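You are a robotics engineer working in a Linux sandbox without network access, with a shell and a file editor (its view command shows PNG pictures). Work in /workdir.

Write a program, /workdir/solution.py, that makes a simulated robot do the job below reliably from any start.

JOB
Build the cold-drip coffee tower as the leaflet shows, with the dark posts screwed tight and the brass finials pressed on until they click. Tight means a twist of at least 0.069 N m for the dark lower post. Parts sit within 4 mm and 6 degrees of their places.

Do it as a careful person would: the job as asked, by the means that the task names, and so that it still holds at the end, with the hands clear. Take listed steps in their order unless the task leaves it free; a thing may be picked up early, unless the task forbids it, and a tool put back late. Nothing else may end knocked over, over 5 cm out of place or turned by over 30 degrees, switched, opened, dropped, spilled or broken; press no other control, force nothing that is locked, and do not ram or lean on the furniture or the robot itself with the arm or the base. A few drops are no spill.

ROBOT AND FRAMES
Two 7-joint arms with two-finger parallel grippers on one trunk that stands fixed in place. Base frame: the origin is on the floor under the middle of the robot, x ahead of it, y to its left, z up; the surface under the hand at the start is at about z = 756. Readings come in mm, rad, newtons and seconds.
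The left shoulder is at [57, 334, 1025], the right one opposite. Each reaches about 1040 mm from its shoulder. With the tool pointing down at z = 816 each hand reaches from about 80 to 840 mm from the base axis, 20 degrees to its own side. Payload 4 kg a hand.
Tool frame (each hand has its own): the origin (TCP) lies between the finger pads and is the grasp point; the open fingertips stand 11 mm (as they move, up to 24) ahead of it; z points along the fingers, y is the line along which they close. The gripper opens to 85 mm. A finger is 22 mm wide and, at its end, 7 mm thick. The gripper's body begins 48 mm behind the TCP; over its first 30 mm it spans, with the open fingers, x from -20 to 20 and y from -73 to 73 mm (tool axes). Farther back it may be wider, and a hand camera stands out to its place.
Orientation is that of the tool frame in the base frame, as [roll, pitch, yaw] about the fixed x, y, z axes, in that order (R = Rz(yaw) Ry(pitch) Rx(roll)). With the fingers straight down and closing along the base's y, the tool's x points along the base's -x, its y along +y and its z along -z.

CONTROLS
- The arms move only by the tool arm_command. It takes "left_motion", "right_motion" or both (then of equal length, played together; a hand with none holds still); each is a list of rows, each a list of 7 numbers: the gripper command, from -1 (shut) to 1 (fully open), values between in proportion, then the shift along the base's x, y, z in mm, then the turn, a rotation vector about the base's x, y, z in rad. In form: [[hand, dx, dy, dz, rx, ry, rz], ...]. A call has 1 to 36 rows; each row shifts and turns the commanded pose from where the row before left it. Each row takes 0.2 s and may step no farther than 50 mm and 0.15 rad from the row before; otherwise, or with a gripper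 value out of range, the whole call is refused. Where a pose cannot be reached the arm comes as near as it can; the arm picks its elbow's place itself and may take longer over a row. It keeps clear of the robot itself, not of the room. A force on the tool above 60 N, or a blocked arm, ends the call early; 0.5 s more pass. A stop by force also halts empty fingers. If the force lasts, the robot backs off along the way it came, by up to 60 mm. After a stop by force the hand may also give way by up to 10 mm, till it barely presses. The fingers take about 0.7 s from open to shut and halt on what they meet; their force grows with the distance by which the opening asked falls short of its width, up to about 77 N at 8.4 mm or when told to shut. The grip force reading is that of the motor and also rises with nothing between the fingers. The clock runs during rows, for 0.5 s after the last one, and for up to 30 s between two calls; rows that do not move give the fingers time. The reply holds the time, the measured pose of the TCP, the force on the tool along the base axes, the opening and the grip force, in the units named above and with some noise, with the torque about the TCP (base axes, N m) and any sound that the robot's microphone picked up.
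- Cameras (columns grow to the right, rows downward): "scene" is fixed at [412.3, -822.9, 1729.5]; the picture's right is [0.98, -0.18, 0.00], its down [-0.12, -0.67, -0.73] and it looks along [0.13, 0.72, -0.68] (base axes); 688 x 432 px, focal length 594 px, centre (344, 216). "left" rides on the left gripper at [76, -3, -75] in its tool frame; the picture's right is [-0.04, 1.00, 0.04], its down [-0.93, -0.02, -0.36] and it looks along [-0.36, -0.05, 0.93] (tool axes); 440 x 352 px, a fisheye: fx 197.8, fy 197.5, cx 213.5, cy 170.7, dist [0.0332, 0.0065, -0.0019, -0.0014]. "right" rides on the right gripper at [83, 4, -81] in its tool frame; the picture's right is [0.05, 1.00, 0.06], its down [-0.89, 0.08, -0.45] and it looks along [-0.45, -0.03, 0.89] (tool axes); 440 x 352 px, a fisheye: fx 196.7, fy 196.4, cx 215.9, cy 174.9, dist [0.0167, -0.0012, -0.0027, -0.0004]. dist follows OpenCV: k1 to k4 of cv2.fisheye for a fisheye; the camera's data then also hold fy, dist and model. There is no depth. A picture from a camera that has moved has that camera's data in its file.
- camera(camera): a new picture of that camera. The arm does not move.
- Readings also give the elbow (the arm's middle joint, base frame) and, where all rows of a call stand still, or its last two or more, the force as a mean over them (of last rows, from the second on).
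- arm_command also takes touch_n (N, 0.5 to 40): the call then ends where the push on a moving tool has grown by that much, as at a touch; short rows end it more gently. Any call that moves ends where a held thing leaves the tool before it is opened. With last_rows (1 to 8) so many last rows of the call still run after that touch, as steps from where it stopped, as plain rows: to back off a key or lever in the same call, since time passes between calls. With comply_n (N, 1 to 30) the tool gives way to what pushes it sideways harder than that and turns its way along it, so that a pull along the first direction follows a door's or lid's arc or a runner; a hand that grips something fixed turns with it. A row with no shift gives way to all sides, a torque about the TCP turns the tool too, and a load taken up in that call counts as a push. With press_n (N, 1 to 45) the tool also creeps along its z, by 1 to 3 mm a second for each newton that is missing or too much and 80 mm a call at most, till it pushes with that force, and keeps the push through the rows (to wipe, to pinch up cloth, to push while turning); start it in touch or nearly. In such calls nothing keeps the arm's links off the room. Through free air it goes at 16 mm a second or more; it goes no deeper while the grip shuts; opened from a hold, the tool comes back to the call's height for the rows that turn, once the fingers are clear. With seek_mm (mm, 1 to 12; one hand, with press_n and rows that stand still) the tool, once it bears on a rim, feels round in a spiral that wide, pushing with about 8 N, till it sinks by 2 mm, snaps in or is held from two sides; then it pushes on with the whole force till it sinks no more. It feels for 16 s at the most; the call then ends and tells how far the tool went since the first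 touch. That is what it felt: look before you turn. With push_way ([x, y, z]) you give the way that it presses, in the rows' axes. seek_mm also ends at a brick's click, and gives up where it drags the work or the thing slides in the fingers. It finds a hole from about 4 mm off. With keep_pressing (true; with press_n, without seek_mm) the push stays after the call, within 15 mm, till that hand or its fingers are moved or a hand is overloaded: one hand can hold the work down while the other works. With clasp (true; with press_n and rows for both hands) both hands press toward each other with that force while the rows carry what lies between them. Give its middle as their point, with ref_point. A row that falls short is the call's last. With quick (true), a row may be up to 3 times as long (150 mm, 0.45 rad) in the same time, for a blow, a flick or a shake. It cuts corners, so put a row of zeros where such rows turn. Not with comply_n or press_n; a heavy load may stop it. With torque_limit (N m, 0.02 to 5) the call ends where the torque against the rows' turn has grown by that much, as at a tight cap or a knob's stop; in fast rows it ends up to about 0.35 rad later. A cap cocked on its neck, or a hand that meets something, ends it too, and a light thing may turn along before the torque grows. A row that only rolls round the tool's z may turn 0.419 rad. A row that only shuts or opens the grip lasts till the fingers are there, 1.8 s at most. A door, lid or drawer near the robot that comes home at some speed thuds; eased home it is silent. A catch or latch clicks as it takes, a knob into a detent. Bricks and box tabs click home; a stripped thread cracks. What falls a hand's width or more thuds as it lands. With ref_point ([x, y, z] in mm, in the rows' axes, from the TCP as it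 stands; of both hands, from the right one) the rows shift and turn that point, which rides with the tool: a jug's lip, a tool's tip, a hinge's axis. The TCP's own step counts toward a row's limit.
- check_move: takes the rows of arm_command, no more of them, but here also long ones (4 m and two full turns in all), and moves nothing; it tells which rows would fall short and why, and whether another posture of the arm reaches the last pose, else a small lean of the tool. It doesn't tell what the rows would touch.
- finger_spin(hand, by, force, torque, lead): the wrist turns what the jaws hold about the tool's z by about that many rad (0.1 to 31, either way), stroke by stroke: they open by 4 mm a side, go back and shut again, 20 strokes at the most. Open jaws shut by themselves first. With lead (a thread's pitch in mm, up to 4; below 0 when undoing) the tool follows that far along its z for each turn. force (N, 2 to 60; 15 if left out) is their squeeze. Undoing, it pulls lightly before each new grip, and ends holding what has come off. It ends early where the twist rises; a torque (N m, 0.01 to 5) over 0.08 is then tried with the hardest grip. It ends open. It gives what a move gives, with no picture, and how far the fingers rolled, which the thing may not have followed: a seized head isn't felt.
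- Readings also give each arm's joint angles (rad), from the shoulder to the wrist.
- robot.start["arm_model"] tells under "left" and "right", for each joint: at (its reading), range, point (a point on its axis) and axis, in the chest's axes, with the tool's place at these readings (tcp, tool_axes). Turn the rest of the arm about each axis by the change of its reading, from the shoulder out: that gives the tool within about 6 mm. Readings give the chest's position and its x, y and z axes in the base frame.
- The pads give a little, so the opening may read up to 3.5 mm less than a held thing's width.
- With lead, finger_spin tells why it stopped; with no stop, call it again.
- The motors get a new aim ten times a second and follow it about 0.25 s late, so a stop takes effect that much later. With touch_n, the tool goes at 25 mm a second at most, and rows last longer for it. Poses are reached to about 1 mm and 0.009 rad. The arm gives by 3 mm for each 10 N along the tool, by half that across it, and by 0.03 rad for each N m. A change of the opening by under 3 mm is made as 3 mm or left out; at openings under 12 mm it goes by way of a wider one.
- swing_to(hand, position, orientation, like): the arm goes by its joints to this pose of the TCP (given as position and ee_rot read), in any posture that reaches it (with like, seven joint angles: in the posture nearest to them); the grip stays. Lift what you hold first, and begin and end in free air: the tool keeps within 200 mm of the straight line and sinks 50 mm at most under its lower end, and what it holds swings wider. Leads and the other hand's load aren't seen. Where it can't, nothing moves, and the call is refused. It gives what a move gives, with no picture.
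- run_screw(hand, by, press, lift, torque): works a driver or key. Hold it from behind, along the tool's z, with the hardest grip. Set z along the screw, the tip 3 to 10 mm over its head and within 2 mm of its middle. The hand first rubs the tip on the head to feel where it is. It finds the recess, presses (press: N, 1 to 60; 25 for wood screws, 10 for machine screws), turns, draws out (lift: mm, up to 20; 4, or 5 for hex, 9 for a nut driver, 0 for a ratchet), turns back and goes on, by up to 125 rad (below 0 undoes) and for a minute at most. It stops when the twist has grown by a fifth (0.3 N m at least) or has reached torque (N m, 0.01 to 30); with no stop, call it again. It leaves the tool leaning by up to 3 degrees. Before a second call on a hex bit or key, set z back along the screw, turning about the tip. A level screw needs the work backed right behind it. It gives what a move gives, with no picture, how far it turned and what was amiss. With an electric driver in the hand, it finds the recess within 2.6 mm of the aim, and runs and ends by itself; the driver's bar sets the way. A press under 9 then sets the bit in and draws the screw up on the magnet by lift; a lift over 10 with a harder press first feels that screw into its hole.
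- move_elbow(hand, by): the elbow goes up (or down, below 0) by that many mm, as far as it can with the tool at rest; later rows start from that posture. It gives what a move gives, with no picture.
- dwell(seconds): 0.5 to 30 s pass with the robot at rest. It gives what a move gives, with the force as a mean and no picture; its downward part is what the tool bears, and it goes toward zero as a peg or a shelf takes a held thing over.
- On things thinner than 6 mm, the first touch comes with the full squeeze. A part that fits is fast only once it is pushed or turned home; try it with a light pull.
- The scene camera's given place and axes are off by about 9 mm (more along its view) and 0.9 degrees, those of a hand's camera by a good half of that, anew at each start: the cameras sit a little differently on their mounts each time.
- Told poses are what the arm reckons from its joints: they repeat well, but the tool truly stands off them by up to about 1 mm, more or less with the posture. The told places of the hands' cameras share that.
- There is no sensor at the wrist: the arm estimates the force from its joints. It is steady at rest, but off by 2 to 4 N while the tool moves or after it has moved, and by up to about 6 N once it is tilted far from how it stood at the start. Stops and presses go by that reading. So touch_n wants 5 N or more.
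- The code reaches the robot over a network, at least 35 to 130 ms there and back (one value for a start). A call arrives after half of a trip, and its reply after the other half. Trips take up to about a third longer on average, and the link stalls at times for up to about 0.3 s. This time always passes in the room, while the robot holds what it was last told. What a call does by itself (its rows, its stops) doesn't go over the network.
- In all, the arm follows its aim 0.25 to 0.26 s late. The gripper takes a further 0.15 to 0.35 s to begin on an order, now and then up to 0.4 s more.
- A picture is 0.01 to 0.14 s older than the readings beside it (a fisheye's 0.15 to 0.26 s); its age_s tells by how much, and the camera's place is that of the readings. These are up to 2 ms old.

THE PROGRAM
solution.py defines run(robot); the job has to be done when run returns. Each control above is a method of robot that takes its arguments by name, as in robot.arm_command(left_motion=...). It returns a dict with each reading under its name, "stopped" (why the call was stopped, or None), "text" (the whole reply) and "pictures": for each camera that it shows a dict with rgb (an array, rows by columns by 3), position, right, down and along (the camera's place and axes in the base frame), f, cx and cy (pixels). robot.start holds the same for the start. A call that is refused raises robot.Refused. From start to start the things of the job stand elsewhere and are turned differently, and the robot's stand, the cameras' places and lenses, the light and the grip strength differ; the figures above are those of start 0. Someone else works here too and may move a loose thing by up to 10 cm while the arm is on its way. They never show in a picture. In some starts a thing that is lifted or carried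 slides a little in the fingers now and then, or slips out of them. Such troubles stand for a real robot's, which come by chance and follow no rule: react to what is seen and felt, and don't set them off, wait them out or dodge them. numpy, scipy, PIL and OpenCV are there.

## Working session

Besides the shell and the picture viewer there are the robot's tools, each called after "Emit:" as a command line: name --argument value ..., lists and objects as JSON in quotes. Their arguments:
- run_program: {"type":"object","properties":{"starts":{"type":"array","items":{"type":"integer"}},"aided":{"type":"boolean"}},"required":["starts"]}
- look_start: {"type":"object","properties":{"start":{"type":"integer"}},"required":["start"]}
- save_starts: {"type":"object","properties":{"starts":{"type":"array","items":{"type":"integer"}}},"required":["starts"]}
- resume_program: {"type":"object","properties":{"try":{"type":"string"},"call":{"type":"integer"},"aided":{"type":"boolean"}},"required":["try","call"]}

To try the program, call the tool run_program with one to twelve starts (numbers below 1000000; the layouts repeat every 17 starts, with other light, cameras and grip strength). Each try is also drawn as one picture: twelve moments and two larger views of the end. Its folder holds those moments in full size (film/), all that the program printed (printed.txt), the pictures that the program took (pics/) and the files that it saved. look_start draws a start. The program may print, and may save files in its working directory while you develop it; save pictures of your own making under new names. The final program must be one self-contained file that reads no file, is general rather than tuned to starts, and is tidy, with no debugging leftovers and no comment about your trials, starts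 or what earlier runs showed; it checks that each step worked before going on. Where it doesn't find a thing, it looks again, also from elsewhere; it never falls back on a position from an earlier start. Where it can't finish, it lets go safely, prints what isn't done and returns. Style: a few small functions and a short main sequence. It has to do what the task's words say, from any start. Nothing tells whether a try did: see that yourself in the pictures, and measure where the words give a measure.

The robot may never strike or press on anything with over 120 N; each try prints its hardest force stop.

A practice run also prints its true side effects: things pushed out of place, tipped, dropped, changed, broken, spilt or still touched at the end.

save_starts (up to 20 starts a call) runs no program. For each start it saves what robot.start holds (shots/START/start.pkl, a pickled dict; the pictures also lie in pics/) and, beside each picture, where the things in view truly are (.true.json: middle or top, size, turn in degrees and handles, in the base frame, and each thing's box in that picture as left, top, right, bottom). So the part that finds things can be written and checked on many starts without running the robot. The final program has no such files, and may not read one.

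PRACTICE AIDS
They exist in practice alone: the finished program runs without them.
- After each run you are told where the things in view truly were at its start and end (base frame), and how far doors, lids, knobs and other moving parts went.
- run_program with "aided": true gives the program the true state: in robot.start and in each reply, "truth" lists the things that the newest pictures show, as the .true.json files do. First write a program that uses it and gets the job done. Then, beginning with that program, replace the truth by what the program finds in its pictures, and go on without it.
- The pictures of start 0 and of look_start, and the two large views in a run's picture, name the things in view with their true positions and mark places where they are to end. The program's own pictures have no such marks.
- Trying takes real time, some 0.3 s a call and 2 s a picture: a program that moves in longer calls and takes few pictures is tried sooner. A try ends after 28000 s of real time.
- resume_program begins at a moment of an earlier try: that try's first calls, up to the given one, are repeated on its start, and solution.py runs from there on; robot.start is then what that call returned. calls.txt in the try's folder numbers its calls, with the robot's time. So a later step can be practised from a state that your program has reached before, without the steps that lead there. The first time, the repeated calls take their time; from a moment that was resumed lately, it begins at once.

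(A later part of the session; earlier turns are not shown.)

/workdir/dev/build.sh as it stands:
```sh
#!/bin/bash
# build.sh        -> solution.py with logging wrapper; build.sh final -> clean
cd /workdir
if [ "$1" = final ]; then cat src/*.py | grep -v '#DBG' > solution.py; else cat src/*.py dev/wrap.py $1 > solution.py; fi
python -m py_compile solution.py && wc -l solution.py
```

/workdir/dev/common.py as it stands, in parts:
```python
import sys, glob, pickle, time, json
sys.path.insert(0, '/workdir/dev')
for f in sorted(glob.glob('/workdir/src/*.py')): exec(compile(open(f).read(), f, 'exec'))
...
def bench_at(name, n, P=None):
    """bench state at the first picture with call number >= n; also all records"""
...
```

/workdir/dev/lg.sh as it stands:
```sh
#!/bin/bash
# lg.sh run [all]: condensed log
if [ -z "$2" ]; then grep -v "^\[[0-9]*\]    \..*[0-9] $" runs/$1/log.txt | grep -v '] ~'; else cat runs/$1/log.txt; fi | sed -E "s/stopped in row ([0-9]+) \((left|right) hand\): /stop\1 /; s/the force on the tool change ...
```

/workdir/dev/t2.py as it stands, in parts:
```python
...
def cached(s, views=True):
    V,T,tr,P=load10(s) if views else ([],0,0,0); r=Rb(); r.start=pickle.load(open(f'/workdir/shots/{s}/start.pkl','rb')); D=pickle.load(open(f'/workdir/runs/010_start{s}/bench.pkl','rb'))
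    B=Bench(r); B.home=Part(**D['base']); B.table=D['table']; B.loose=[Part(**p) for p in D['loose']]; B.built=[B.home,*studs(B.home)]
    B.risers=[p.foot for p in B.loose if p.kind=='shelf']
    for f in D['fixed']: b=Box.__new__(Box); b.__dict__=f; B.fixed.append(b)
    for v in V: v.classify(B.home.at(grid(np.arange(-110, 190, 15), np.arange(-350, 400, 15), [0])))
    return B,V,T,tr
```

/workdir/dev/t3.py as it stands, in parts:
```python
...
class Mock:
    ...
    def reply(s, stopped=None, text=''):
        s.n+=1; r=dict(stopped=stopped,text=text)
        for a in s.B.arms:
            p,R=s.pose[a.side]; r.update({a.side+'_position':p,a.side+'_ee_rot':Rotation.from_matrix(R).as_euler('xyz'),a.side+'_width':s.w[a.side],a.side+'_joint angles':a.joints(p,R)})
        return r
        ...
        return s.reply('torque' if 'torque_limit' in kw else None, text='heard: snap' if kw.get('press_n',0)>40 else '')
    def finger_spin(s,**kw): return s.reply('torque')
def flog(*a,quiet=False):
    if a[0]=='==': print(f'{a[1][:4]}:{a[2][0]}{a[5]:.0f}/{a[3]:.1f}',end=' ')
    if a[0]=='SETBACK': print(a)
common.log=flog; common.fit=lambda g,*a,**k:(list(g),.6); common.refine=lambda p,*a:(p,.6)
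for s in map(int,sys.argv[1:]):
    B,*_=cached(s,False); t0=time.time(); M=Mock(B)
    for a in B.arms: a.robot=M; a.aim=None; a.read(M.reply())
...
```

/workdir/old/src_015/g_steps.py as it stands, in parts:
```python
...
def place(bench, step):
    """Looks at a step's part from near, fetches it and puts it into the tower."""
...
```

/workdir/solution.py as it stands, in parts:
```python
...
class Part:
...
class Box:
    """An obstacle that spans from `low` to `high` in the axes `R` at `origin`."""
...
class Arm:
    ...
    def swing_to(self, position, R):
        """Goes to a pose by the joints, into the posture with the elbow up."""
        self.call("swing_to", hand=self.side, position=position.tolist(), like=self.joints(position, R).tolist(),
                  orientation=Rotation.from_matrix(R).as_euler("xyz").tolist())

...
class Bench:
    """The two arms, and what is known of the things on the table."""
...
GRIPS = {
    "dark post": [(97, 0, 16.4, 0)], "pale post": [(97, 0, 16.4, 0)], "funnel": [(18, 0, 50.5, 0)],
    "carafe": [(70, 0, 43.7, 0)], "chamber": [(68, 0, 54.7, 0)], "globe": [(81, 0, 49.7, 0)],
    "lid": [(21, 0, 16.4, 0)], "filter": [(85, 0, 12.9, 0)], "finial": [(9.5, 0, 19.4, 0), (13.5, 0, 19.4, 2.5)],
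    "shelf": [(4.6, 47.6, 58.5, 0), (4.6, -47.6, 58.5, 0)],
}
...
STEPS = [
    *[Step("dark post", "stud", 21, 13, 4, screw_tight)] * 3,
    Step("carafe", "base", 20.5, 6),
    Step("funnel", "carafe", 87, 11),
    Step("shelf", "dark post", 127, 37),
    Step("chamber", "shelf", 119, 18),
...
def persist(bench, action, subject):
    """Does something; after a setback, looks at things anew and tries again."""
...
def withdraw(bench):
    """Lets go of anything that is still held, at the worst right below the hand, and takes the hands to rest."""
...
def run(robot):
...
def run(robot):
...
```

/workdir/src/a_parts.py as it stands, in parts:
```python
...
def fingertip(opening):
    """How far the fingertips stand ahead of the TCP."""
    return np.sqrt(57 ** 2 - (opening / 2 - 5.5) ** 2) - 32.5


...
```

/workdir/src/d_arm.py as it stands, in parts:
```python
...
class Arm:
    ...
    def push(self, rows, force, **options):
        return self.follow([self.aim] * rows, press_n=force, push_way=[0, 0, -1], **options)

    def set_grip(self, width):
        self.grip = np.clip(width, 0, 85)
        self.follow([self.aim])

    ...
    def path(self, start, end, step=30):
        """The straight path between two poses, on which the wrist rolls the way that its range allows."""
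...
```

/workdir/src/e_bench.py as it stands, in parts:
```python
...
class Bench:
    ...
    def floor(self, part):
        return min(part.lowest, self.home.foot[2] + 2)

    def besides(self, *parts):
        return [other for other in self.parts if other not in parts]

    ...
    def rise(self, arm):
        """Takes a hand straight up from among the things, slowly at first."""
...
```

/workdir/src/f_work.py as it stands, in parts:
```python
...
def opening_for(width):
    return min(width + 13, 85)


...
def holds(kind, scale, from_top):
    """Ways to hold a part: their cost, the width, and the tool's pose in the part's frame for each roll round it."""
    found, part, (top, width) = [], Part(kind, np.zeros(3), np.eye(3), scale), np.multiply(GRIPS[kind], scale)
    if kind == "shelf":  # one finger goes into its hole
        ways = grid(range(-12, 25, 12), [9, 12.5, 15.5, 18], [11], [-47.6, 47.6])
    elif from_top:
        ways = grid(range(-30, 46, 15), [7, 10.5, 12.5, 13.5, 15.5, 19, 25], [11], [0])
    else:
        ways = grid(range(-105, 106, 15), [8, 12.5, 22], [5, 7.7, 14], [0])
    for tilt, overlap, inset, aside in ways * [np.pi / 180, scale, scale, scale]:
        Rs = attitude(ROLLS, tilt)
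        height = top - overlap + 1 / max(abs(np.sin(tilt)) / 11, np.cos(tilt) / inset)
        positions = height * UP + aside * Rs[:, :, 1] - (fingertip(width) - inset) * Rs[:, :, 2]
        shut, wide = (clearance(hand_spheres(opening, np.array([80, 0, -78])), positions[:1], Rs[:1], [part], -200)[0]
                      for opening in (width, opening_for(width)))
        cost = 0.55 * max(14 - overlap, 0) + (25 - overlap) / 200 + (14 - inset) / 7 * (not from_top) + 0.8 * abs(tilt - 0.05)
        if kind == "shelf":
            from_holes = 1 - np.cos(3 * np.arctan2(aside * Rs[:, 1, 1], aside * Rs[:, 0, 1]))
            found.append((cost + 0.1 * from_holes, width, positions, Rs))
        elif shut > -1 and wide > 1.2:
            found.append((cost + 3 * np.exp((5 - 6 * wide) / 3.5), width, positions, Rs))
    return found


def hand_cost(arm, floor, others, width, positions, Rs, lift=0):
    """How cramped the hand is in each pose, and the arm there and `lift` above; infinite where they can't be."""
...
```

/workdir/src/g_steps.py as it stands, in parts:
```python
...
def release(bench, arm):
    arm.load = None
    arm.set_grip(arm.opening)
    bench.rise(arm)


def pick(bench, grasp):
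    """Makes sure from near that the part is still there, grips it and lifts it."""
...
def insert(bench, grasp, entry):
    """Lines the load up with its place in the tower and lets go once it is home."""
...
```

```bash
cd /workdir/dev && python - <<'E'
import sys; sys.path.insert(0,'/workdir/dev'); from ed import *
sub('/workdir/dev/t3.py',"    def finger_spin(","    def swing_to(s,**kw): return s.reply()\n    def finger_spin(")
sub('/workdir/dev/t3.py',"for s in map(int,sys.argv[1:]):\n    B,*_=cached(s,False);","for s in sys.argv[1:]:\n    B=bench_at(s,0)[0] if 'start' in s else cached(int(s),False)[0];")
sub('/workdir/dev/t3.py',"def flog(","_pick=pick\ndef pick2(B,g):\n    e=(g.pick[0]+g.pick[1][:,2]*fingertip(g.width)-g.part.foot)@g.part.R; z=g.pick[1][:,2]@g.part.R\n    print(f'o{GRIPS[g.part.kind][0]*g.part.scale-e@z/max(z[2],.3):.0f}',end=' '); _pick(B,g)\ncommon.pick=pick2\ndef flog(")
sub('/workdir/dev/t3.py',"{a[3]:.1f}',end=' ')","{a[3]:.1f}',end='')")
E
time (python t3.py 017_start7 017_start6 017_start12 13 > o1.txt & python t3.py 017_start5 017_start2 14 015_start9; wait; cat o1.txt)
```

```text
017_start5 dark:r0/0.1o392 dark:l15/0.3o382 dark:l15/0.3o382 cara:l0/0.3o302 funn:r30/1.8o63 shel:l0/1.1o-2 cham:r0/0.1o275 filt:l45/2.4o285 pale:l0/0.2o401 pale:r15/0.2o391 pale:l15/0.2o391 shel:l0/1.1o-12 fini:l0/2.9o21 fini:l45/3.7o18 fini:l45/3.7o18 glob:l15/0.2o340 lid:l45/1.2o62 | 348 calls 4358 rows 174 pics 42 s
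017_start2 dark:r0/0.1o367 dark:r15/0.2o359 dark:r15/0.2o359 cara:l15/0.4o270 funn:r15/2.1o54 shel:l0/1.3o-12 cham:r15/0.2o251 filt:l45/2.7o268 pale:r15/0.2o367 pale:r15/0.4o367 pale:r30/0.4o340 shel:l12/1.6o-11 fini:l45/3.1o18 fini:r0/3.8o20 fini:r30/5.7o25 glob:l30/0.5o295 lid:r45/1.7o59 | 358 calls 4551 rows 177 pics 36 s
14 dark:r0/0.1o394 dark:r15/0.2o384 dark:r15/0.3o423 cara:l0/0.3o303 funn:r30/1.7o34 shel:l0/1.1o-2 cham:l15/0.3o269 filt:l45/2.2o286 pale:r15/0.2o393 pale:l15/0.2o393 pale:l15/0.3o393 shel:l0/1.1o-12 fini:l45/3.6o18 fini:l45/3.6o18 fini:l45/3.8o18 glob:l15/0.3o342 lid:r45/1.3o62 | 348 calls 4330 rows 174 pics 39 s
015_start9 dark:r15/0.2o370 dark:l15/0.2o370 dark:r30/0.4o343 cara:l0/0.4o286 funn:r30/1.9o58 shel:l0/1.2o-12 cham:r75/1.7o94 filt:l45/2.8o277 pale:r15/0.2o379 pale:r30/0.4o351 pale:l30/0.4o351 shel:l0/1.2o-12 fini:r45/3.8o18 fini:r45/3.9o18 fini:r45/3.9o18 glob:l15/0.4o330 lid:r45/1.3o61 | 363 calls 4652 rows 174 pics 36 s
017_start7 dark:l0/0.1o372 dark:l0/0.3o372 dark:l15/0.2o363 cara:l0/0.3o280 funn:r15/1.8o54 shel:l0/1.3o-12 cham:l15/0.3o284 filt:r45/2.5o272 pale:l15/0.2o371 pale:l15/0.2o371 pale:l15/0.3o371 shel:l0/1.2o-12 fini:l45/2.8o16 fini:l45/4.2o18 fini:l45/4.4o18 glob:l15/0.2o323 lid:r45/1.5o60 | 343 calls 4293 rows 174 pics 40 s
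017_start6 dark:l0/0.1o382 dark:l0/0.1o382 dark:l15/0.2o373 cara:l0/0.3o288 funn:r15/1.6o62 shel:l0/1.2o-12 cham:l15/0.2o261 filt:r45/2.3o279 pale:l15/0.2o382 pale:l15/0.2o382 pale:l15/0.2o382 shel:l0/1.1o-12 fini:l45/3.6o16 fini:l45/3.8o18 fini:l45/3.9o18 glob:l15/0.2o332 lid:r45/1.3o61 | 343 calls 4217 rows 174 pics 38 s
017_start12 dark:r15/0.2o387 dark:l15/0.2o387 dark:l15/0.3o387 cara:l0/0.4o299 funn:r15/1.5o65 shel:l0/1.0o-2 cham:r60/1.5o158 filt:r45/2.3o288 pale:l15/0.2o396 pale:r30/0.4o367 pale:l30/0.4o367 shel:l0/1.1o-12 fini:l45/3.6o18 fini:l45/3.6o18 fini:r45/3.6o18 glob:l30/0.4o319 lid:r45/1.2o62 | 354 calls 4546 rows 174 pics 39 s
13 dark:r0/0.1o382 dark:l15/0.3o372 dark:r15/0.3o372 cara:l0/0.3o287 funn:r0/1.2o63 shel:l0/1.2o-12 cham:r0/0.1o267 filt:r0/2.6o359 pale:r15/0.2o381 pale:l15/0.3o381 pale:l15/0.3o381 shel:l0/1.1o-12 fini:l0/3.5o21 fini:l45/3.8o18 fini:l45/3.8o18 glob:l15/0.3o331 lid:l45/1.3o61 | 348 calls 4336 rows 174 pics 41 s
real	2m39.334s
user	5m9.643s
sys	0m0.435s
```

```bash
cd /workdir/dev && python - <<'E'
import sys; sys.path.insert(0,'/workdir/dev'); from ed import *
S("1 / max(abs(np.sin(tilt)) / 11, np.cos(tilt) / inset)","1 / np.linalg.norm([np.sin(tilt) / 11, np.cos(tilt) / inset], 4)")
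sub('/workdir/dev/t3.py',"e@z/max(z[2],.3)","e@z/min(z[2],-.3)")
E
time (python t3.py 017_start7 017_start6 017_start12 13 017_start16 > o1.txt & python t3.py 017_start5 017_start2 14 017_start10 15; wait; cat o1.txt) | sed 's/dark[^ ]* //g; s/pale[^ ]* //g; s/|.*//'
```

```text
017_start5 cara:l0/0.3o14 funn:r15/2.1o13 shel:l0/1.1o13 cham:r0/0.1o26 filt:r0/2.6o13 shel:l0/1.1o16 fini:l0/2.9o13 fini:r0/3.9o11 fini:l45/4.9o14 glob:l15/0.2o16 lid:r15/2.2o13 
017_start2 cara:l15/0.4o15 funn:r15/2.1o15 shel:l0/1.3o15 cham:r15/0.2o24 filt:r15/3.7o10 shel:l12/1.6o15 fini:r0/3.7o12 fini:r30/4.5o11 fini:r30/5.8o11 glob:l30/0.5o15 lid:r15/2.8o10 
14 cara:l0/0.3o14 funn:r30/1.8o24 shel:l0/1.1o13 cham:l15/0.3o26 filt:r0/2.8o13 shel:l0/1.1o16 fini:r0/3.9o11 fini:r0/4.8o11 fini:l45/4.9o14 glob:l15/0.3o16 lid:r15/2.1o13 
017_start10 cara:r0/0.3o16 funn:r0/1.5o14 shel:l0/1.3o16 cham:r15/0.2o25 filt:r15/3.5o11 shel:l0/1.3o16 fini:r0/4.2o13 fini:r0/4.5o11 fini:r0/5.3o11 glob:l30/0.4o16 lid:r15/2.6o11 
15 cara:l15/0.4o16 funn:r15/1.8o14 shel:l0/1.2o16 cham:l0/0.1o25 filt:l0/2.6o13 shel:l0/1.2o16 fini:l0/3.8o13 fini:l0/4.4o11 fini:r45/5.3o13 glob:l15/0.2o16 lid:l0/1.7o14 
017_start7 cara:l0/0.3o15 funn:r15/1.8o15 shel:l0/1.3o15 cham:l15/0.3o15 filt:r30/3.9o11 shel:l0/1.2o15 fini:r0/4.1o12 fini:l0/5.0o7 fini:l0/5.2o7 glob:l15/0.2o15 lid:r30/2.9o11 
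017_start6 cara:l0/0.3o16 funn:r15/1.6o14 shel:l0/1.2o16 cham:l15/0.2o25 filt:r15/3.6o11 shel:l0/1.1o16 fini:l45/5.1o13 fini:l45/5.1o13 fini:l45/5.2o13 glob:l15/0.2o16 lid:r30/2.7o11 
017_start12 cara:l0/0.4o16 funn:r15/1.5o14 shel:l0/1.0o13 cham:r60/1.5o40 filt:r45/3.5o14 shel:l0/1.1o16 fini:l45/4.8o14 fini:l45/4.8o14 fini:r45/4.8o14 glob:l30/0.4o17 lid:l30/2.4o14 
13 cara:l0/0.3o16 funn:r0/1.2o14 shel:l0/1.2o16 cham:r0/0.1o25 filt:r0/2.6o13 shel:l0/1.1o16 fini:l0/3.5o13 fini:r0/4.3o11 fini:l45/5.1o13 glob:l15/0.3o16 lid:l15/2.7o11 
017_start16 cara:r0/0.3o16 funn:r0/1.5o14 shel:l0/1.3o16 cham:r0/0.2o25 filt:r0/2.6o13 shel:r0/1.2o16 fini:r105/9.1o46 fini:r0/4.4o11 fini:r0/4.6o11 glob:l30/0.5o16 lid:r0/2.0o14 
real	3m11.102s
user	6m14.308s
sys	0m0.538s
```

```bash
cd /workdir/dev && python - <<'E'
import sys; sys.path.insert(0,'/workdir/dev'); from ed import *
S('''    def floor(self, part):
        return min(part.lowest, self.home.foot[2] + 2)
''','''    def surroundings(self, place, *ignored):
        """The floor and the obstacles for a hand at a place; the board is an obstacle for what lies beside it."""
        if place.lowest < self.home.foot[2] - 2:
            return place.lowest, self.fixed + self.besides(*ignored)
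        return self.home.foot[2], self.fixed[1:] + self.besides(*ignored)
''')
S('''        others = bench.fixed + bench.besides(*([place] if place in parts else parts))
''','''        surroundings = bench.surroundings(place, *([place] if place in parts else parts))
''')
S('hand_cost(arm, bench.floor(place), others, width,','hand_cost(arm, *surroundings, width,')
S('bench.floor(place), bench.fixed + bench.besides(grasp.part), grasp.width','*bench.surroundings(place, grasp.part), grasp.width')
S('[7, 10.5, 12.5, 13.5, 15.5, 19, 25]','[7, 9, 10.5, 11.5, 12.5, 13.5, 15.5, 19, 25]')
E
time (python t3.py 017_start7 017_start6 017_start16 > o1.txt & python t3.py 017_start5 017_start2 017_start10; wait; cat o1.txt) | sed 's/dark[^ ]* //g; s/pale[^ ]* //g; s/|.*//'
```

```text
017_start5 cara:l0/0.3o14 funn:r15/2.1o13 shel:l0/0.4o16 cham:r0/0.1o26 filt:r0/2.6o13 shel:l0/0.4o16 fini:r0/2.5o13 fini:l0/2.9o13 fini:l45/3.6o14 glob:l15/0.2o16 lid:r15/1.9o12 
017_start2 cara:l15/0.4o15 funn:r15/1.9o15 shel:l0/0.5o15 cham:r15/0.2o24 filt:r15/3.6o11 shel:l12/0.5o15 fini:r0/3.7o11 fini:r30/4.5o11 fini:r30/5.8o11 glob:l30/0.5o15 lid:r15/2.5o11 
017_start10 cara:r0/0.3o16 funn:r0/1.3o16 shel:l0/0.5o16 cham:r15/0.2o25 filt:r15/3.4o12 shel:l0/0.5o16 fini:r0/3.0o12 fini:r0/3.1o12 fini:r0/5.0o13 glob:l30/0.4o16 lid:r15/2.2o12 
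017_start7 cara:l0/0.3o15 funn:r15/1.5o15 shel:l0/0.5o15 cham:l15/0.3o15 filt:r30/3.8o12 shel:l0/0.4o15 fini:l0/3.1o11 fini:l0/3.2o11 fini:l45/4.1o13 glob:l15/0.2o15 lid:r30/2.7o12 
017_start6 cara:l0/0.3o16 funn:r15/1.4o14 shel:l0/0.5o16 cham:l15/0.2o25 filt:r15/3.4o12 shel:l0/0.3o16 fini:l45/3.8o13 fini:l45/3.9o13 fini:l45/5.1o13 glob:l15/0.2o16 lid:r30/2.4o12 
017_start16 cara:r0/0.3o16 funn:r0/1.3o16 shel:l0/0.5o16 cham:r0/0.2o25 filt:r0/2.6o13 shel:r0/0.4o16 fini:r105/9.1o46 fini:r0/3.0o12 fini:r0/3.2o13 glob:l30/0.5o16 lid:r0/2.0o14 
real	2m6.741s
user	4m9.220s
sys	0m0.471s
```

```bash
cd /workdir/dev && python - <<'E'
import sys; sys.path.insert(0,'/workdir/dev'); from ed import *
S('range(-105, 106, 15)','range(-90, 91, 15)')
E
cat > resume.py <<'E'
# resume.py run n first_step inserted [count]: solution.py that goes on from the state at the first picture >= n
from common import *
import base64, subprocess
name,n,first,ins=sys.argv[1],*map(int,sys.argv[2:5]); count=int(sys.argv[5]) if sys.argv[5:] else 99
B,P=bench_at(name,n); p=[p for p in P if p['n']>=n][0]
lens={q['side']:(np.array(q['picture']['position'])-q['position'])@Rotation.from_euler('xyz',q['rot']).as_matrix() for q in P}
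def plain(x): return {k:plain(v) for k,v in x.items()} if isinstance(x,dict) else [plain(v) for v in x] if isinstance(x,(list,tuple)) else np.asarray(x).tolist() if isinstance(x,(np.ndarray,np.generic)) else x
D=plain(dict(S=p['state'],home=B.home.__dict__,risers=B.risers,lens=lens,side=p['side'],rest={a.side:a.rest[0] for a in B.arms}))
open('/tmp/res.py','w').write(f'''
_D = {D!r}
def _part(d): return Part(d['kind'], np.array(d['foot']), np.array(d['R']), d['scale'])
def _run(robot):
    robot.start['pictures'] = {{k: dict(position=np.zeros(3), along=X) for k in ('scene', 'left', 'right')}}
    bench = Bench(robot); S = _D['S']
    for a in bench.arms: a.lens = np.array(_D['lens'][a.side]); a.camera_error = np.array(S['error'][a.side]); a.rest = np.array(_D['rest'][a.side]), a.rest[1]; a.grip = a.opening = min(85, max(a.width, 30))
    if _D['side'] == 'right': bench.arms.reverse()
    bench.home, bench.table, bench.risers = _part(_D['home']), S['table'], list(map(np.array, _D['risers']))
    bench.built, bench.loose = list(map(_part, S['built'])), list(map(_part, S['loose']))
    for f in S['fixed']: b = Box.__new__(Box); b.__dict__ = {{k: np.array(v) for k, v in f.items()}}; bench.fixed.append(b)
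    try:
        for k, step in enumerate(STEPS[{first}:][:{count}]):
            bench.grasps, bench.inserted = [], bool({ins}) and k == 0
            persist(bench, add_part, step)
    except Setback as s: print('NOT DONE', s)
    withdraw(bench)
''')
subprocess.run(['/workdir/dev/build.sh','/tmp/res.py'])
E
python resume.py 017_start16 436 12 1
```

```text
1606 solution.py
```

Emit:
resume_program --try "017_start16" --call 435 --aided true

```text
start 16: the program ran to its end; ended at 1936 s after 152 calls; force stops 0; side effects: tower high on the floor; tower high on the floor; tower shelf on the floor; picture: runs/018_start16/film.png
truly, at the start (base frame, mm): tower base middle [549.0, -137.0, 784.0], turned -101.0 degrees; pale upper post middle [494.0, -291.0, 831.0], turned -101.0 degrees; pale upper post middle [471.0, -336.0, 831.0], turned -100.0 degrees; pale upper post middle [485.0, -409.0, 831.0], turned 169.0 degrees; round shelf middle [672.0, 23.0, 783.0], turned -101.0 degrees; round shelf middle [553.0, 175.0, 783.0], turned 72.0 degrees; small glass carafe middle [489.0, 30.0, 806.0], turned -101.0 degrees; china funnel middle [578.0, -504.0, 779.0], turned -137.0 degrees; glass brew chamber middle [672.0, -237.0, 807.0], turned -125.0 degrees; lift-out filter middle [560.0, -339.0, 813.0], turned -175.0 degrees; glass water globe middle [735.0, 164.0, 812.0], turned -101.0 degrees; globe lid middle [628.0, -422.0, 781.0], turned 10.0 degrees; dark lower post middle [420.0, -276.0, 839.0], turned -101.0 degrees; brass finial middle [514.0, -508.0, 779.0], turned 32.0 degrees; dark lower post middle [405.0, -356.0, 839.0], turned -52.0 degrees; brass finial middle [339.0, -328.0, 765.0], turned 83.0 degrees
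truly, at the end (base frame, mm): tower base middle [549.0, -137.0, 784.0], turned -103.0 degrees; pale upper post middle [597.0, -169.0, 912.0], turned -4.0 degrees; pale upper post middle [314.0, 2.0, 34.0], turned -131.0 degrees; round shelf middle [373.0, 30.0, 80.0], turned -151.0 degrees; round shelf middle [550.0, -138.0, 899.0], turned -103.0 degrees; small glass carafe middle [550.0, -136.0, 827.0], turned -98.0 degrees; glass brew chamber middle [550.0, -138.0, 927.0], turned -86.0 degrees; lift-out filter middle [550.0, -139.0, 937.0], turned -150.0 degrees; glass water globe middle [735.0, 164.0, 812.0], turned -101.0 degrees; globe lid middle [629.0, -422.0, 781.0], turned 10.0 degrees; dark lower post middle [507.0, -184.0, 860.0], turned 6.0 degrees; brass finial middle [735.0, -299.0, 767.0], turned -150.0 degrees; dark lower post middle [530.0, -78.0, 860.0], turned -91.0 degrees; brass finial middle [424.0, 63.0, 56.0], turned 52.0 degrees; dark lower post middle [610.0, -151.0, 860.0], turned -36.0 degrees; brass finial middle [368.0, -31.0, 55.0], turned -149.0 degrees
NOT DONE the tower does not look as it should
```

```bash
cd /workdir; dev/lg.sh 018_start16 all | grep -E "touch_n|press_n|heard|SETB|==|tower|placed|gap|swing" | cut -c1-175 | head -50
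```

```text
[6] tower [ 0.2 -0.3 0. ] -0.76 0.54 T[-0.1 -0.4 -0.2]
[6] placed [ 0. -0.1 -0.6] [ 0.6 -1.8] 0.99 0.58 T[-0.8 0.2 -0.2]
[8] . swing_ l t1523 [ 214.7 640. 1180. ] F [0.3 1.7 1.9] w 32.6 0.0 q7 1.12 tz 0.0 
[10] . r 10r g7 {touch_n: 7} t1532 [ 531.3 -77.6 1071.1] F [-2.3 -0.9 5.3] w 0.0 0.1 q7 -1.53 tz 0.19 ["stop10 TOUCH"]
[11] . r 10r g7 {press_n: 14} t1534 [ 531.2 -77.3 1070.1] F [-1.6 -0.6 14.3] w 7.5 1.8 q7 -1.53 tz 0.16 
[12] . r 10r g7 {press_n: 24} t1537 [ 531.2 -77.7 1068.4] F [-3.5 -1.2 23.1] w 10.9 14.7 q7 -1.53 tz 0.27 
[13] . r 10r g7 {press_n: 34} t1540 [ 531.4 -77.5 1067. ] F [-4.7 0.1 33.9] w 10.9 17.8 q7 -1.53 tz 0.18 [heard: snap]
[20] tower [-0.7 -0.6 0. ] 0.18 0.57 T[ 0.6 0.2 -0.2]
[26] == finial right 2.96 tilt 0.0 [ 514. -506.6 767.1] [ 506.2 -183.5 1024.2]
[29] . r 7r g32 {touch_n: 8} t1570 [ 514.3 -506.3 793.6] F [-2.4 0.1 2.3] w 32.3 0.0 q7 -0.94 tz 0.13 
[36] . r 14r g12 {touch_n: 7} t1583 [ 505.9 -183.8 1050.9] F [-1.3 0.4 0.3] w 19.7 43.0 q7 -0.54 tz 0.31 ["stop13 TOUCH"]
[36] gap [ 0.5 -0.4 0.2]
[44] tower [0. 0.2 0. ] -0.1 0.55 T[ 0.6 0.1 -0.2]
[44] placed [ 0.6 -0.2 0.8] [0.5 0. ] 1.13 0.64 T[ 0.8 -0.7 -0.2]
[46] . r 10r g7 {touch_n: 7} t1607 [ 506.6 -183.4 1069.4] F [-1. 0.2 2.3] w 7.5 0.1 q7 -1.5 tz 0.12 ["stop10 TOUCH"]
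[47] . r 10r g7 {press_n: 14} t1610 [ 507.7 -183.6 1068.7] F [-2. 0. 13.7] w 8.2 0.7 q7 -1.5 tz 0.11 
[48] . r 10r g7 {press_n: 24} t1612 [ 508.2 -183. 1068.3] F [-3. -0.8 24.3] w 8.5 1.6 q7 -1.5 tz 0.08 
[49] . r 10r g7 {press_n: 34} t1615 [ 508. -183.2 1067.1] F [-4.7 -0.9 33.4] w 8.8 20.2 q7 -1.5 tz 0.17 [heard: snap]
[56] tower [0.3 0.4 0. ] 0.03 0.58 T[ 0.3 -0.3 -0.2]
[62] == finial right 3.23 tilt 0.0 [ 495.4 -378.8 767.1] [ 609.5 -150.6 1024.2]
[65] . r 7r g32 {touch_n: 8} t1644 [ 494.9 -378.3 793.5] F [-1.6 -0.5 2.4] w 32.0 0.0 q7 -1.06 tz 0.22 
[72] . r 14r g12 {touch_n: 7} t1657 [ 610.2 -151.4 1050.3] F [-1.6 0.2 2.8] w 20.1 43.1 q7 -1.02 tz 0.25 ["stop13 TOUCH"]
[72] gap [ 0.3 0.2 -0.3]
[80] tower [ 0.2 -0.1 0. ] -0.23 0.57 T[ 0.1 -0.2 -0.2]
[80] placed [ 0.1 -0.1 -0.4] [-0.7 0.5] 0.62 0.64 T?
[82] . r 11r g7 {touch_n: 7} t1681 [ 611.2 -151.6 1069.1] F [-2. 0.3 7. ] w 8.2 0.3 q7 -1.5 tz 0.1 
[83] . r 10r g7 {press_n: 14} t1684 [ 611. -151.9 1068.8] F [-2.4 0.2 13.7] w 8.5 0.7 q7 -1.49 tz 0.11 
[84] . r 10r g7 {press_n: 24} t1687 [ 611.7 -151.1 1060. ] F [-1.2 -0.6 20.2] w 19.0 42.6 q7 -1.49 tz 0.15 
[85] . r 10r g7 {press_n: 34} t1690 [ 612.1 -151.1 1059.8] F [-2.3 -0.8 33.8] w 19.0 42.6 q7 -1.49 tz 0.22 
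[86] . r 10r g7 {press_n: 45} t1692 [ 612.3 -151.3 1058.5] F [-3.4 -0.9 45. ] w 19.0 43.3 q7 -1.49 tz 0.2 [heard: snap]
[93] tower [-0.2 0.5 0. ] -0.04 0.2 T[ 0.3 -0.7 -0.2]
[93] SETBACK the tower does not look as it should
[99] . r 16r g7 t1733 [ 549.2 -136.8 1090.3] F [-1.3 -0.3 -2.8] w 19.0 42.8 q7 0.02 tz 0.09 [heard: pop, thud]
[102] tower [0. 0.6 0. ] 5.47 0.2 T[ 0.1 -0.8 -0.2]
[102] SETBACK the tower does not look as it should
[110] tower [-0.1 0.5 -0. ] -0.84 0.17 T[ 0.2 -0.6 -0.2]
[110] SETBACK the tower does not look as it should
[118] tower [ 0.7 -0. -0. ] 6.57 0.15 T[-0.6 -0.2 -0.2]
[118] SETBACK the tower does not look as it should
[125] SETBACK stop12 the held thing left the tool; the commanded pose is now the measured one
[126] . r 1r g7 t1832 [ 548.5 -137.1 1091. ] F [-0.5 0.6 1.8] w 7.1 0.1 q7 1.54 tz 0.15 [heard: thud, thud, thud, thud]
[133] tower [0. 0.4 0. ] -7.3 0.2 T[ 0.1 -0.6 -0.2]
[133] SETBACK the tower does not look as it should
[141] tower [-0.2 0.4 0. ] -6.68 0.2 T[ 0.3 -0.6 -0.2]
[141] SETBACK the tower does not look as it should
[149] tower [0.1 0.7 0. ] -7.06 0.2 T[-0. -0.9 -0.2]
[149] SETBACK the tower does not look as it should
```

View /workdir/runs/018_start16/film.png

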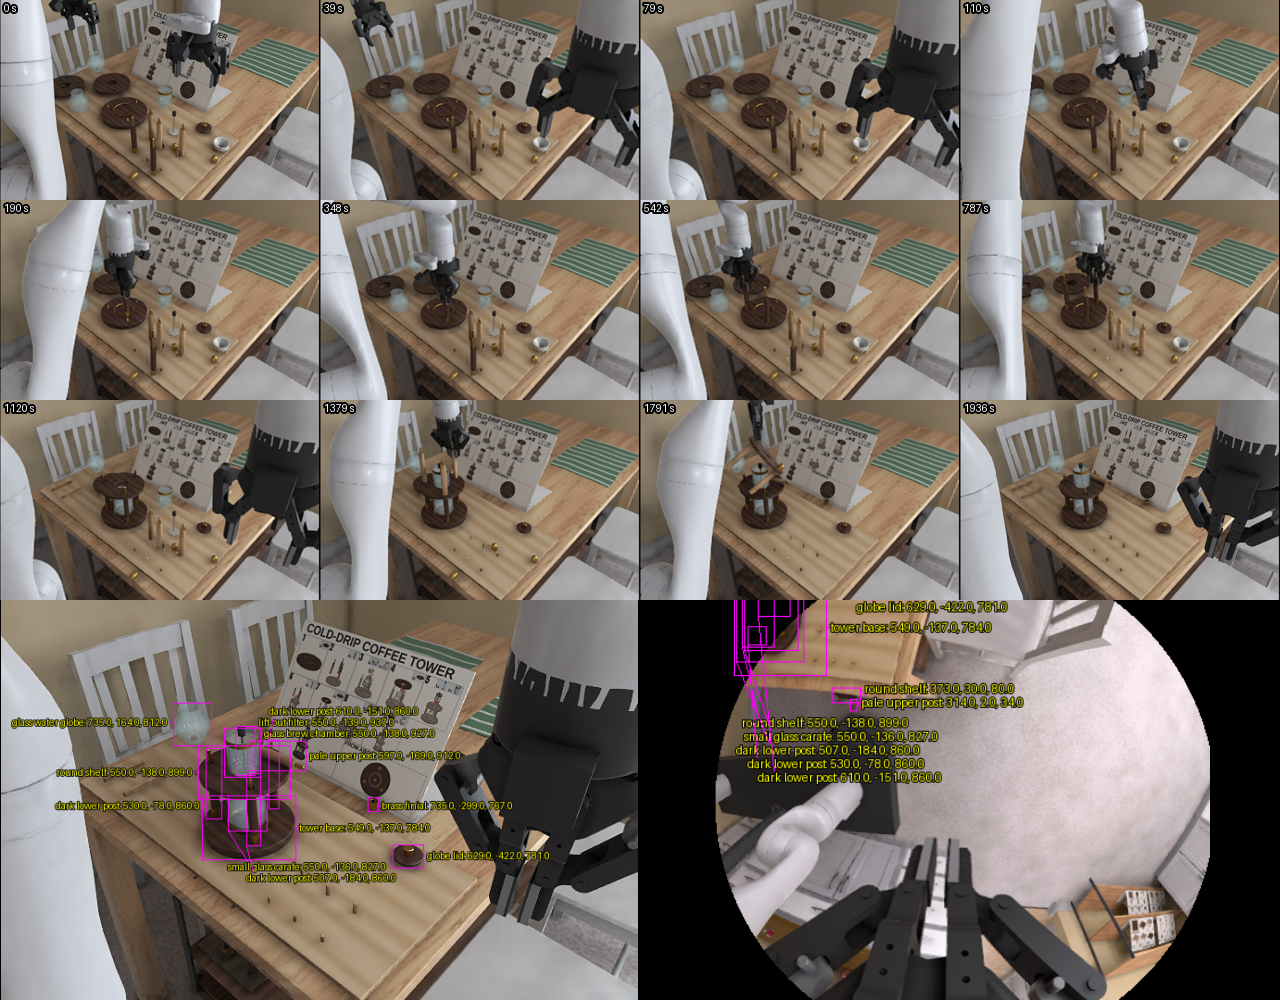

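```bash
cd /workdir/dev && python - <<'E'
import sys; sys.path.insert(0,'/workdir/dev'); from ed import *
S("(fingertip(7) + 7) * R[:, 2]","(fingertip(0) + 8) * R[:, 2]")
S("    arm.grip = arm.opening = 7\n","    arm.grip, arm.opening = 0, opening_for(2 * finial.radius)\n")
S('''            arm.push(10, force)
    bench.rise(arm)
''','''            arm.push(10, force)
    release(bench, arm)
''')
S('''    arm.set_grip(arm.opening)
    bench.rise(arm)''','''    arm.set_grip(arm.opening)
    if arm.holds:
        arm.set_grip(opening_for(arm.width))
    bench.rise(arm)''')
E
python resume.py 017_start16 436 12 1
```

```text
1608 solution.py
```

Emit:
resume_program --try "017_start16" --call 435 --aided true

```text
start 16: the program ran to its end; ended at 1864 s after 152 calls; force stops 0; side effects: none; picture: runs/019_start16/film.png
truly, at the start (base frame, mm): tower base middle [549.0, -137.0, 784.0], turned -101.0 degrees; pale upper post middle [494.0, -291.0, 831.0], turned -101.0 degrees; pale upper post middle [471.0, -336.0, 831.0], turned -100.0 degrees; pale upper post middle [485.0, -409.0, 831.0], turned 169.0 degrees; round shelf middle [672.0, 23.0, 783.0], turned -101.0 degrees; round shelf middle [553.0, 175.0, 783.0], turned 72.0 degrees; small glass carafe middle [489.0, 30.0, 806.0], turned -101.0 degrees; china funnel middle [578.0, -504.0, 779.0], turned -137.0 degrees; glass brew chamber middle [672.0, -237.0, 807.0], turned -125.0 degrees; lift-out filter middle [560.0, -339.0, 813.0], turned -175.0 degrees; glass water globe middle [735.0, 164.0, 812.0], turned -101.0 degrees; globe lid middle [628.0, -422.0, 781.0], turned 10.0 degrees; dark lower post middle [420.0, -276.0, 839.0], turned -101.0 degrees; brass finial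 middle [514.0, -508.0, 779.0], turned 32.0 degrees; dark lower post middle [405.0, -356.0, 839.0], turned -52.0 degrees; brass finial middle [339.0, -328.0, 765.0], turned 83.0 degrees
truly, at the end (base frame, mm): tower base middle [549.0, -137.0, 784.0], turned -103.0 degrees; pale upper post middle [507.0, -184.0, 968.0], turned 57.0 degrees; pale upper post middle [610.0, -151.0, 968.0], turned -172.0 degrees; pale upper post middle [530.0, -78.0, 968.0], turned 116.0 degrees; round shelf middle [549.0, -137.0, 1018.0], turned -103.0 degrees; round shelf middle [549.0, -137.0, 899.0], turned -103.0 degrees; small glass carafe middle [550.0, -136.0, 827.0], turned -98.0 degrees; glass brew chamber middle [550.0, -137.0, 927.0], turned -79.0 degrees; lift-out filter middle [548.0, -137.0, 937.0], turned -137.0 degrees; glass water globe middle [550.0, -137.0, 1050.0], turned -95.0 degrees; globe lid middle [551.0, -137.0, 1102.0], turned 137.0 degrees; dark lower post middle [507.0, -184.0, 860.0], turned 6.0 degrees; brass finial middle [507.0, -184.0, 1034.0], turned 100.0 degrees; dark lower post middle [530.0, -78.0, 860.0], turned -91.0 degrees; brass finial middle [530.0, -78.0, 1034.0], turned 110.0 degrees; dark lower post middle [610.0, -151.0, 860.0], turned -36.0 degrees
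```

```bash
cd /workdir && dev/lg.sh 019_start16 all | grep -E "g0 .(touch_n|press_n)|heard|SETB|==|placed|gap|load|seen" | sed -E 's/ q7.* tz [^ ]+//' | cut -c1-135 | head -50; cd dev; python resume.py 017_start7 523 14 0
```

```text
[6] placed [-0.1 -0.5 -1.3] [ 2.4 -1.4] 1.86 0.57 T[-0.9 0.4 -0.2]
[10] . r 10r g0 {touch_n: 7} t1531 [ 531.3 -77.6 1071.1] F [-1.9 0.8 2. ] w 0.0 26.0 ["stop10 TOUCH"]
[11] . r 10r g0 {press_n: 14} t1534 [ 531.6 -77.3 1070.8] F [-3. 0. 14.6] w 0.0 33.2 
[12] . r 10r g0 {press_n: 24} t1536 [ 531.4 -77.3 1070.6] F [-3.4 -0.1 24.8] w 0.0 33.0 
[13] . r 10r g0 {press_n: 34} t1539 [ 531.7 -77.1 1069.7] F [-4. 0.2 33.1] w 0.0 32.4 [heard: snap]
[27] == finial right 2.95 tilt 0.0 [ 514. -506.7 767.1] [ 506.6 -182.8 1024.2]
[29] seen [-0.3 0.1 0. ] 0.62 T[ 0.4 -0.4 -0.1]
[32] load [-0.2 -0.2 -0.2] [0, 0, 0] 0.42 T[ 0.2 -1.4 -0.1]
[35] load [0, 0, 1] [0, 0, 0] 0.31 T[ 0.8 -0.6 -0. ]
[37] gap [0.8 0.7 0. ]
[45] placed [ 0.3 -0.3 1.1] [-2. -0.7] 1.73 0.61 T[ 0.6 -1.3 -0.2]
[47] . r 10r g0 {touch_n: 7} t1610 [ 506.7 -183.4 1071.1] F [-1. -0.1 4.4] w 0.0 33.2 ["stop8 TOUCH"]
[48] . r 10r g0 {press_n: 14} t1613 [ 507.4 -183.3 1070.9] F [-1.6 0.8 14.4] w 0.0 32.7 
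[49] . r 10r g0 {press_n: 24} t1615 [ 507.9 -183. 1070.7] F [-2.3 0. 23.8] w 0.0 33.1 
[50] . r 10r g0 {press_n: 34} t1618 [ 508.4 -183.1 1070.5] F [-2.3 0.2 33.9] w 0.0 33.3 
[51] . r 10r g0 {press_n: 45} t1620 [ 508.2 -182.7 1069.5] F [-4.1 -0.9 44.7] w 0.0 32.8 [heard: snap]
[65] == finial right 3.23 tilt 0.0 [ 495.2 -378.9 767.1] [ 609.7 -150.2 1024.2]
[67] seen [-0.3 0.1 0. ] 0.61 T?
[70] load [-0.5 -0.3 -0. ] [0, 0, 0] 0.46 T?
[73] load [0, 0, 0] [0, 0, 0] 0.29 T?
[75] gap [ 0.5 -0.1 -0.2]
[83] placed [-0.1 0.2 -0.8] [-0.1 1.6] 1.17 0.61 T?
[85] . r 10r g0 {touch_n: 7} t1689 [ 609.9 -151.7 1070.7] F [-0.4 0.4 7.5] w 0.0 32.9 
[86] . r 10r g0 {press_n: 14} t1692 [ 609.7 -151.9 1070.6] F [-1.9 0.5 14. ] w 0.0 32.7 
[87] . r 10r g0 {press_n: 24} t1694 [ 610.3 -151.2 1070.3] F [-2.8 -0.4 25.1] w 0.0 33.1 
[88] . r 10r g0 {press_n: 34} t1697 [ 610.9 -151.6 1069.3] F [-3.8 -1.8 33.7] w 0.0 33.0 [heard: snap]
[104] == globe left 0.46 tilt 30.0 [735.4 164.4 767.1] [ 548.8 -136.8 1006.2]
[106] seen [-1.1 -0.4 0. ] 0.47 T[ 0.6 -0. -0.1]
[109] load [ 0.2 -0.7 1.4] [0, 0, 0] 0.53 T[ 0.2 -0.3 -1.1]
[112] load [0, 0, -1] [0, 0, 0] 0.52 T[ 0.2 -0.6 -1.1]t1
[114] gap [ 0.6 0. -0.6]
[123] placed [ 0.6 -0.1 0.1] [0.3 0.6] 1.24 0.45 T[ 0.3 -0.4 -1.2]
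[131] == lid right 1.98 tilt 0.0 [ 628.1 -421.5 767.1] [ 550. -136.6 1088.4]
[133] seen [-0.2 0.5 0. ] 0.56 T[ 1. -0.9 -0.1]
[136] load [-0.1 0.1 -0.5] [0, 0, 0] 0.56 T[ 0.1 -1. -0.1]
[139] load [0, 0, -1] [0, 0, 0] 0.45 T[ 0.6 -0.5 -0.7]
[141] gap [ 0.4 0.4 -0.2]
[149] placed [0.6 0.2 0.3] [ 0.8 -0.2] 0.94 0.66 T[ 0.9 -0.2 -0.4]
1608 solution.py
```

Emit:
resume_program --try "017_start7" --call 522 --aided true

```text
start 7: the program ran to its end; ended at 1864 s after 130 calls; force stops 0; side effects: none; picture: runs/020_start7/film.png
truly, at the start (base frame, mm): tower base middle [557.0, 137.0, 775.0], turned -81.0 degrees; pale upper post middle [560.0, -24.0, 822.0], turned -81.0 degrees; pale upper post middle [570.0, -66.0, 822.0], turned 153.0 degrees; pale upper post middle [570.0, -146.0, 822.0], turned 144.0 degrees; round shelf middle [616.0, 327.0, 774.0], turned -81.0 degrees; round shelf middle [449.0, 422.0, 774.0], turned 77.0 degrees; small glass carafe middle [445.0, 271.0, 797.0], turned -81.0 degrees; china funnel middle [601.0, -200.0, 771.0], turned -29.0 degrees; glass brew chamber middle [697.0, 90.0, 798.0], turned 159.0 degrees; lift-out filter middle [796.0, -87.0, 793.0], turned -38.0 degrees; glass water globe middle [626.0, 479.0, 803.0], turned -81.0 degrees; globe lid middle [734.0, -153.0, 772.0], turned 166.0 degrees; dark lower post middle [486.0, -36.0, 830.0], turned -81.0 degrees; brass finial middle [469.0, -99.0, 770.0], turned -174.0 degrees; dark lower post middle [502.0, -104.0, 830.0], turned -113.0 degrees; brass finial middle [529.0, -89.0, 770.0], turned -76.0 degrees
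truly, at the end (base frame, mm): tower base middle [558.0, 137.0, 775.0], turned -81.0 degrees; pale upper post middle [518.0, 184.0, 957.0], turned -51.0 degrees; pale upper post middle [536.0, 79.0, 957.0], turned -158.0 degrees; pale upper post middle [619.0, 147.0, 957.0], turned 164.0 degrees; round shelf middle [558.0, 136.0, 889.0], turned 40.0 degrees; round shelf middle [558.0, 137.0, 1006.0], turned 160.0 degrees; small glass carafe middle [557.0, 136.0, 817.0], turned -32.0 degrees; glass brew chamber middle [558.0, 136.0, 916.0], turned 69.0 degrees; glass water globe middle [559.0, 137.0, 1038.0], turned -52.0 degrees; globe lid middle [559.0, 137.0, 1089.0], turned -95.0 degrees; dark lower post middle [518.0, 185.0, 850.0], turned -9.0 degrees; brass finial middle [536.0, 79.0, 1022.0], turned -165.0 degrees; dark lower post middle [536.0, 79.0, 850.0], turned -5.0 degrees; brass finial middle [518.0, 184.0, 1022.0], turned -107.0 degrees; dark lower post middle [619.0, 147.0, 850.0], turned -158.0 degrees; brass finial middle [619.0, 147.0, 1022.0], turned -175.0 degrees
```

```bash
cd /workdir; dev/lg.sh 020_start7 all | grep -E "g12 t.*1r|1r g12|heard|SETB|==|found|revisit|seen|gap|load" | sed -E 's/ q7.* tz [^ ]+//' | cut -c1-135 | head -22; cp -r src old/src_020; dev/build.sh
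```

```text
[0] SETBACK it was not found
[15] found finial [519.4 50.1 767.9] 90.0 0.55 T?
[21] ~ revisit finial [-10.1 0.9 9.4] 0.55 T?
[21] == finial left 8.14 tilt 60.0 [519.6 48.1 758.5] [ 491.3 -145.7 758.5]
[23] seen [0.2 2.2 0. ] 0.28 T?
[25] . l 1r g12 t1618 [510. 33.8 785.2] F [-3.5 -1.5 2.8] w 20.8 91.5 
[26] load [0.9 0.5 0.3] [0, 0, 0] 0.3 T?
[27] SETBACK stop8 the held thing left the tool; the commanded pose is now the measured one
[42] revisit finial [0. 0. 0.] 0 T?
[42] found finial [ 541. -140.7 767.9] 90.0 0.58 T?
[50] revisit finial [-0.2 1. -0. ] 0.61 T?
[50] == finial right 6.94 tilt 75.0 [ 529.5 -141.3 767.9] [ 619.1 146.5 1012.3]
[52] seen [-0.2 0.1 0. ] 0.57 T?
[54] . r 1r g12 t1687 [ 552. -141.3 786.7] F [ 1.7 0. -0.1] w 19.5 71.5 
[55] load [-0.4 0.1 0.4] [0, 0, 0] 0.4 T?
[56] . r 11r g12 t1690 [ 552.2 -141.1 947.7] F [ 1.3 0.7 -3.9] w 19.5 71.5 
[58] load [0, 0, 0] [0, 0, 0] 0.3 T?
[60] . r 14r g12 {touch_n: 7} t1701 [ 621.3 128.7 1033.8] F [2.1 0.1 2.3] w 19.5 70.9 [heard: snap, "stop14 TOUCH"]
[60] gap [-0. 0.1 -1.2]
[82] ~ revisit globe [-0.4 -0.4 0. ] 0.71 T[ 0.2 0.1 -0.5]
[82] == globe left 0.25 tilt 15.0 [626.8 478.9 758.5] [558.2 136.6 994.5]
[84] seen [0. 0.2 0. ] 0.51 T[ 0.2 -0.1 -0.5]
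1591 solution.py
```

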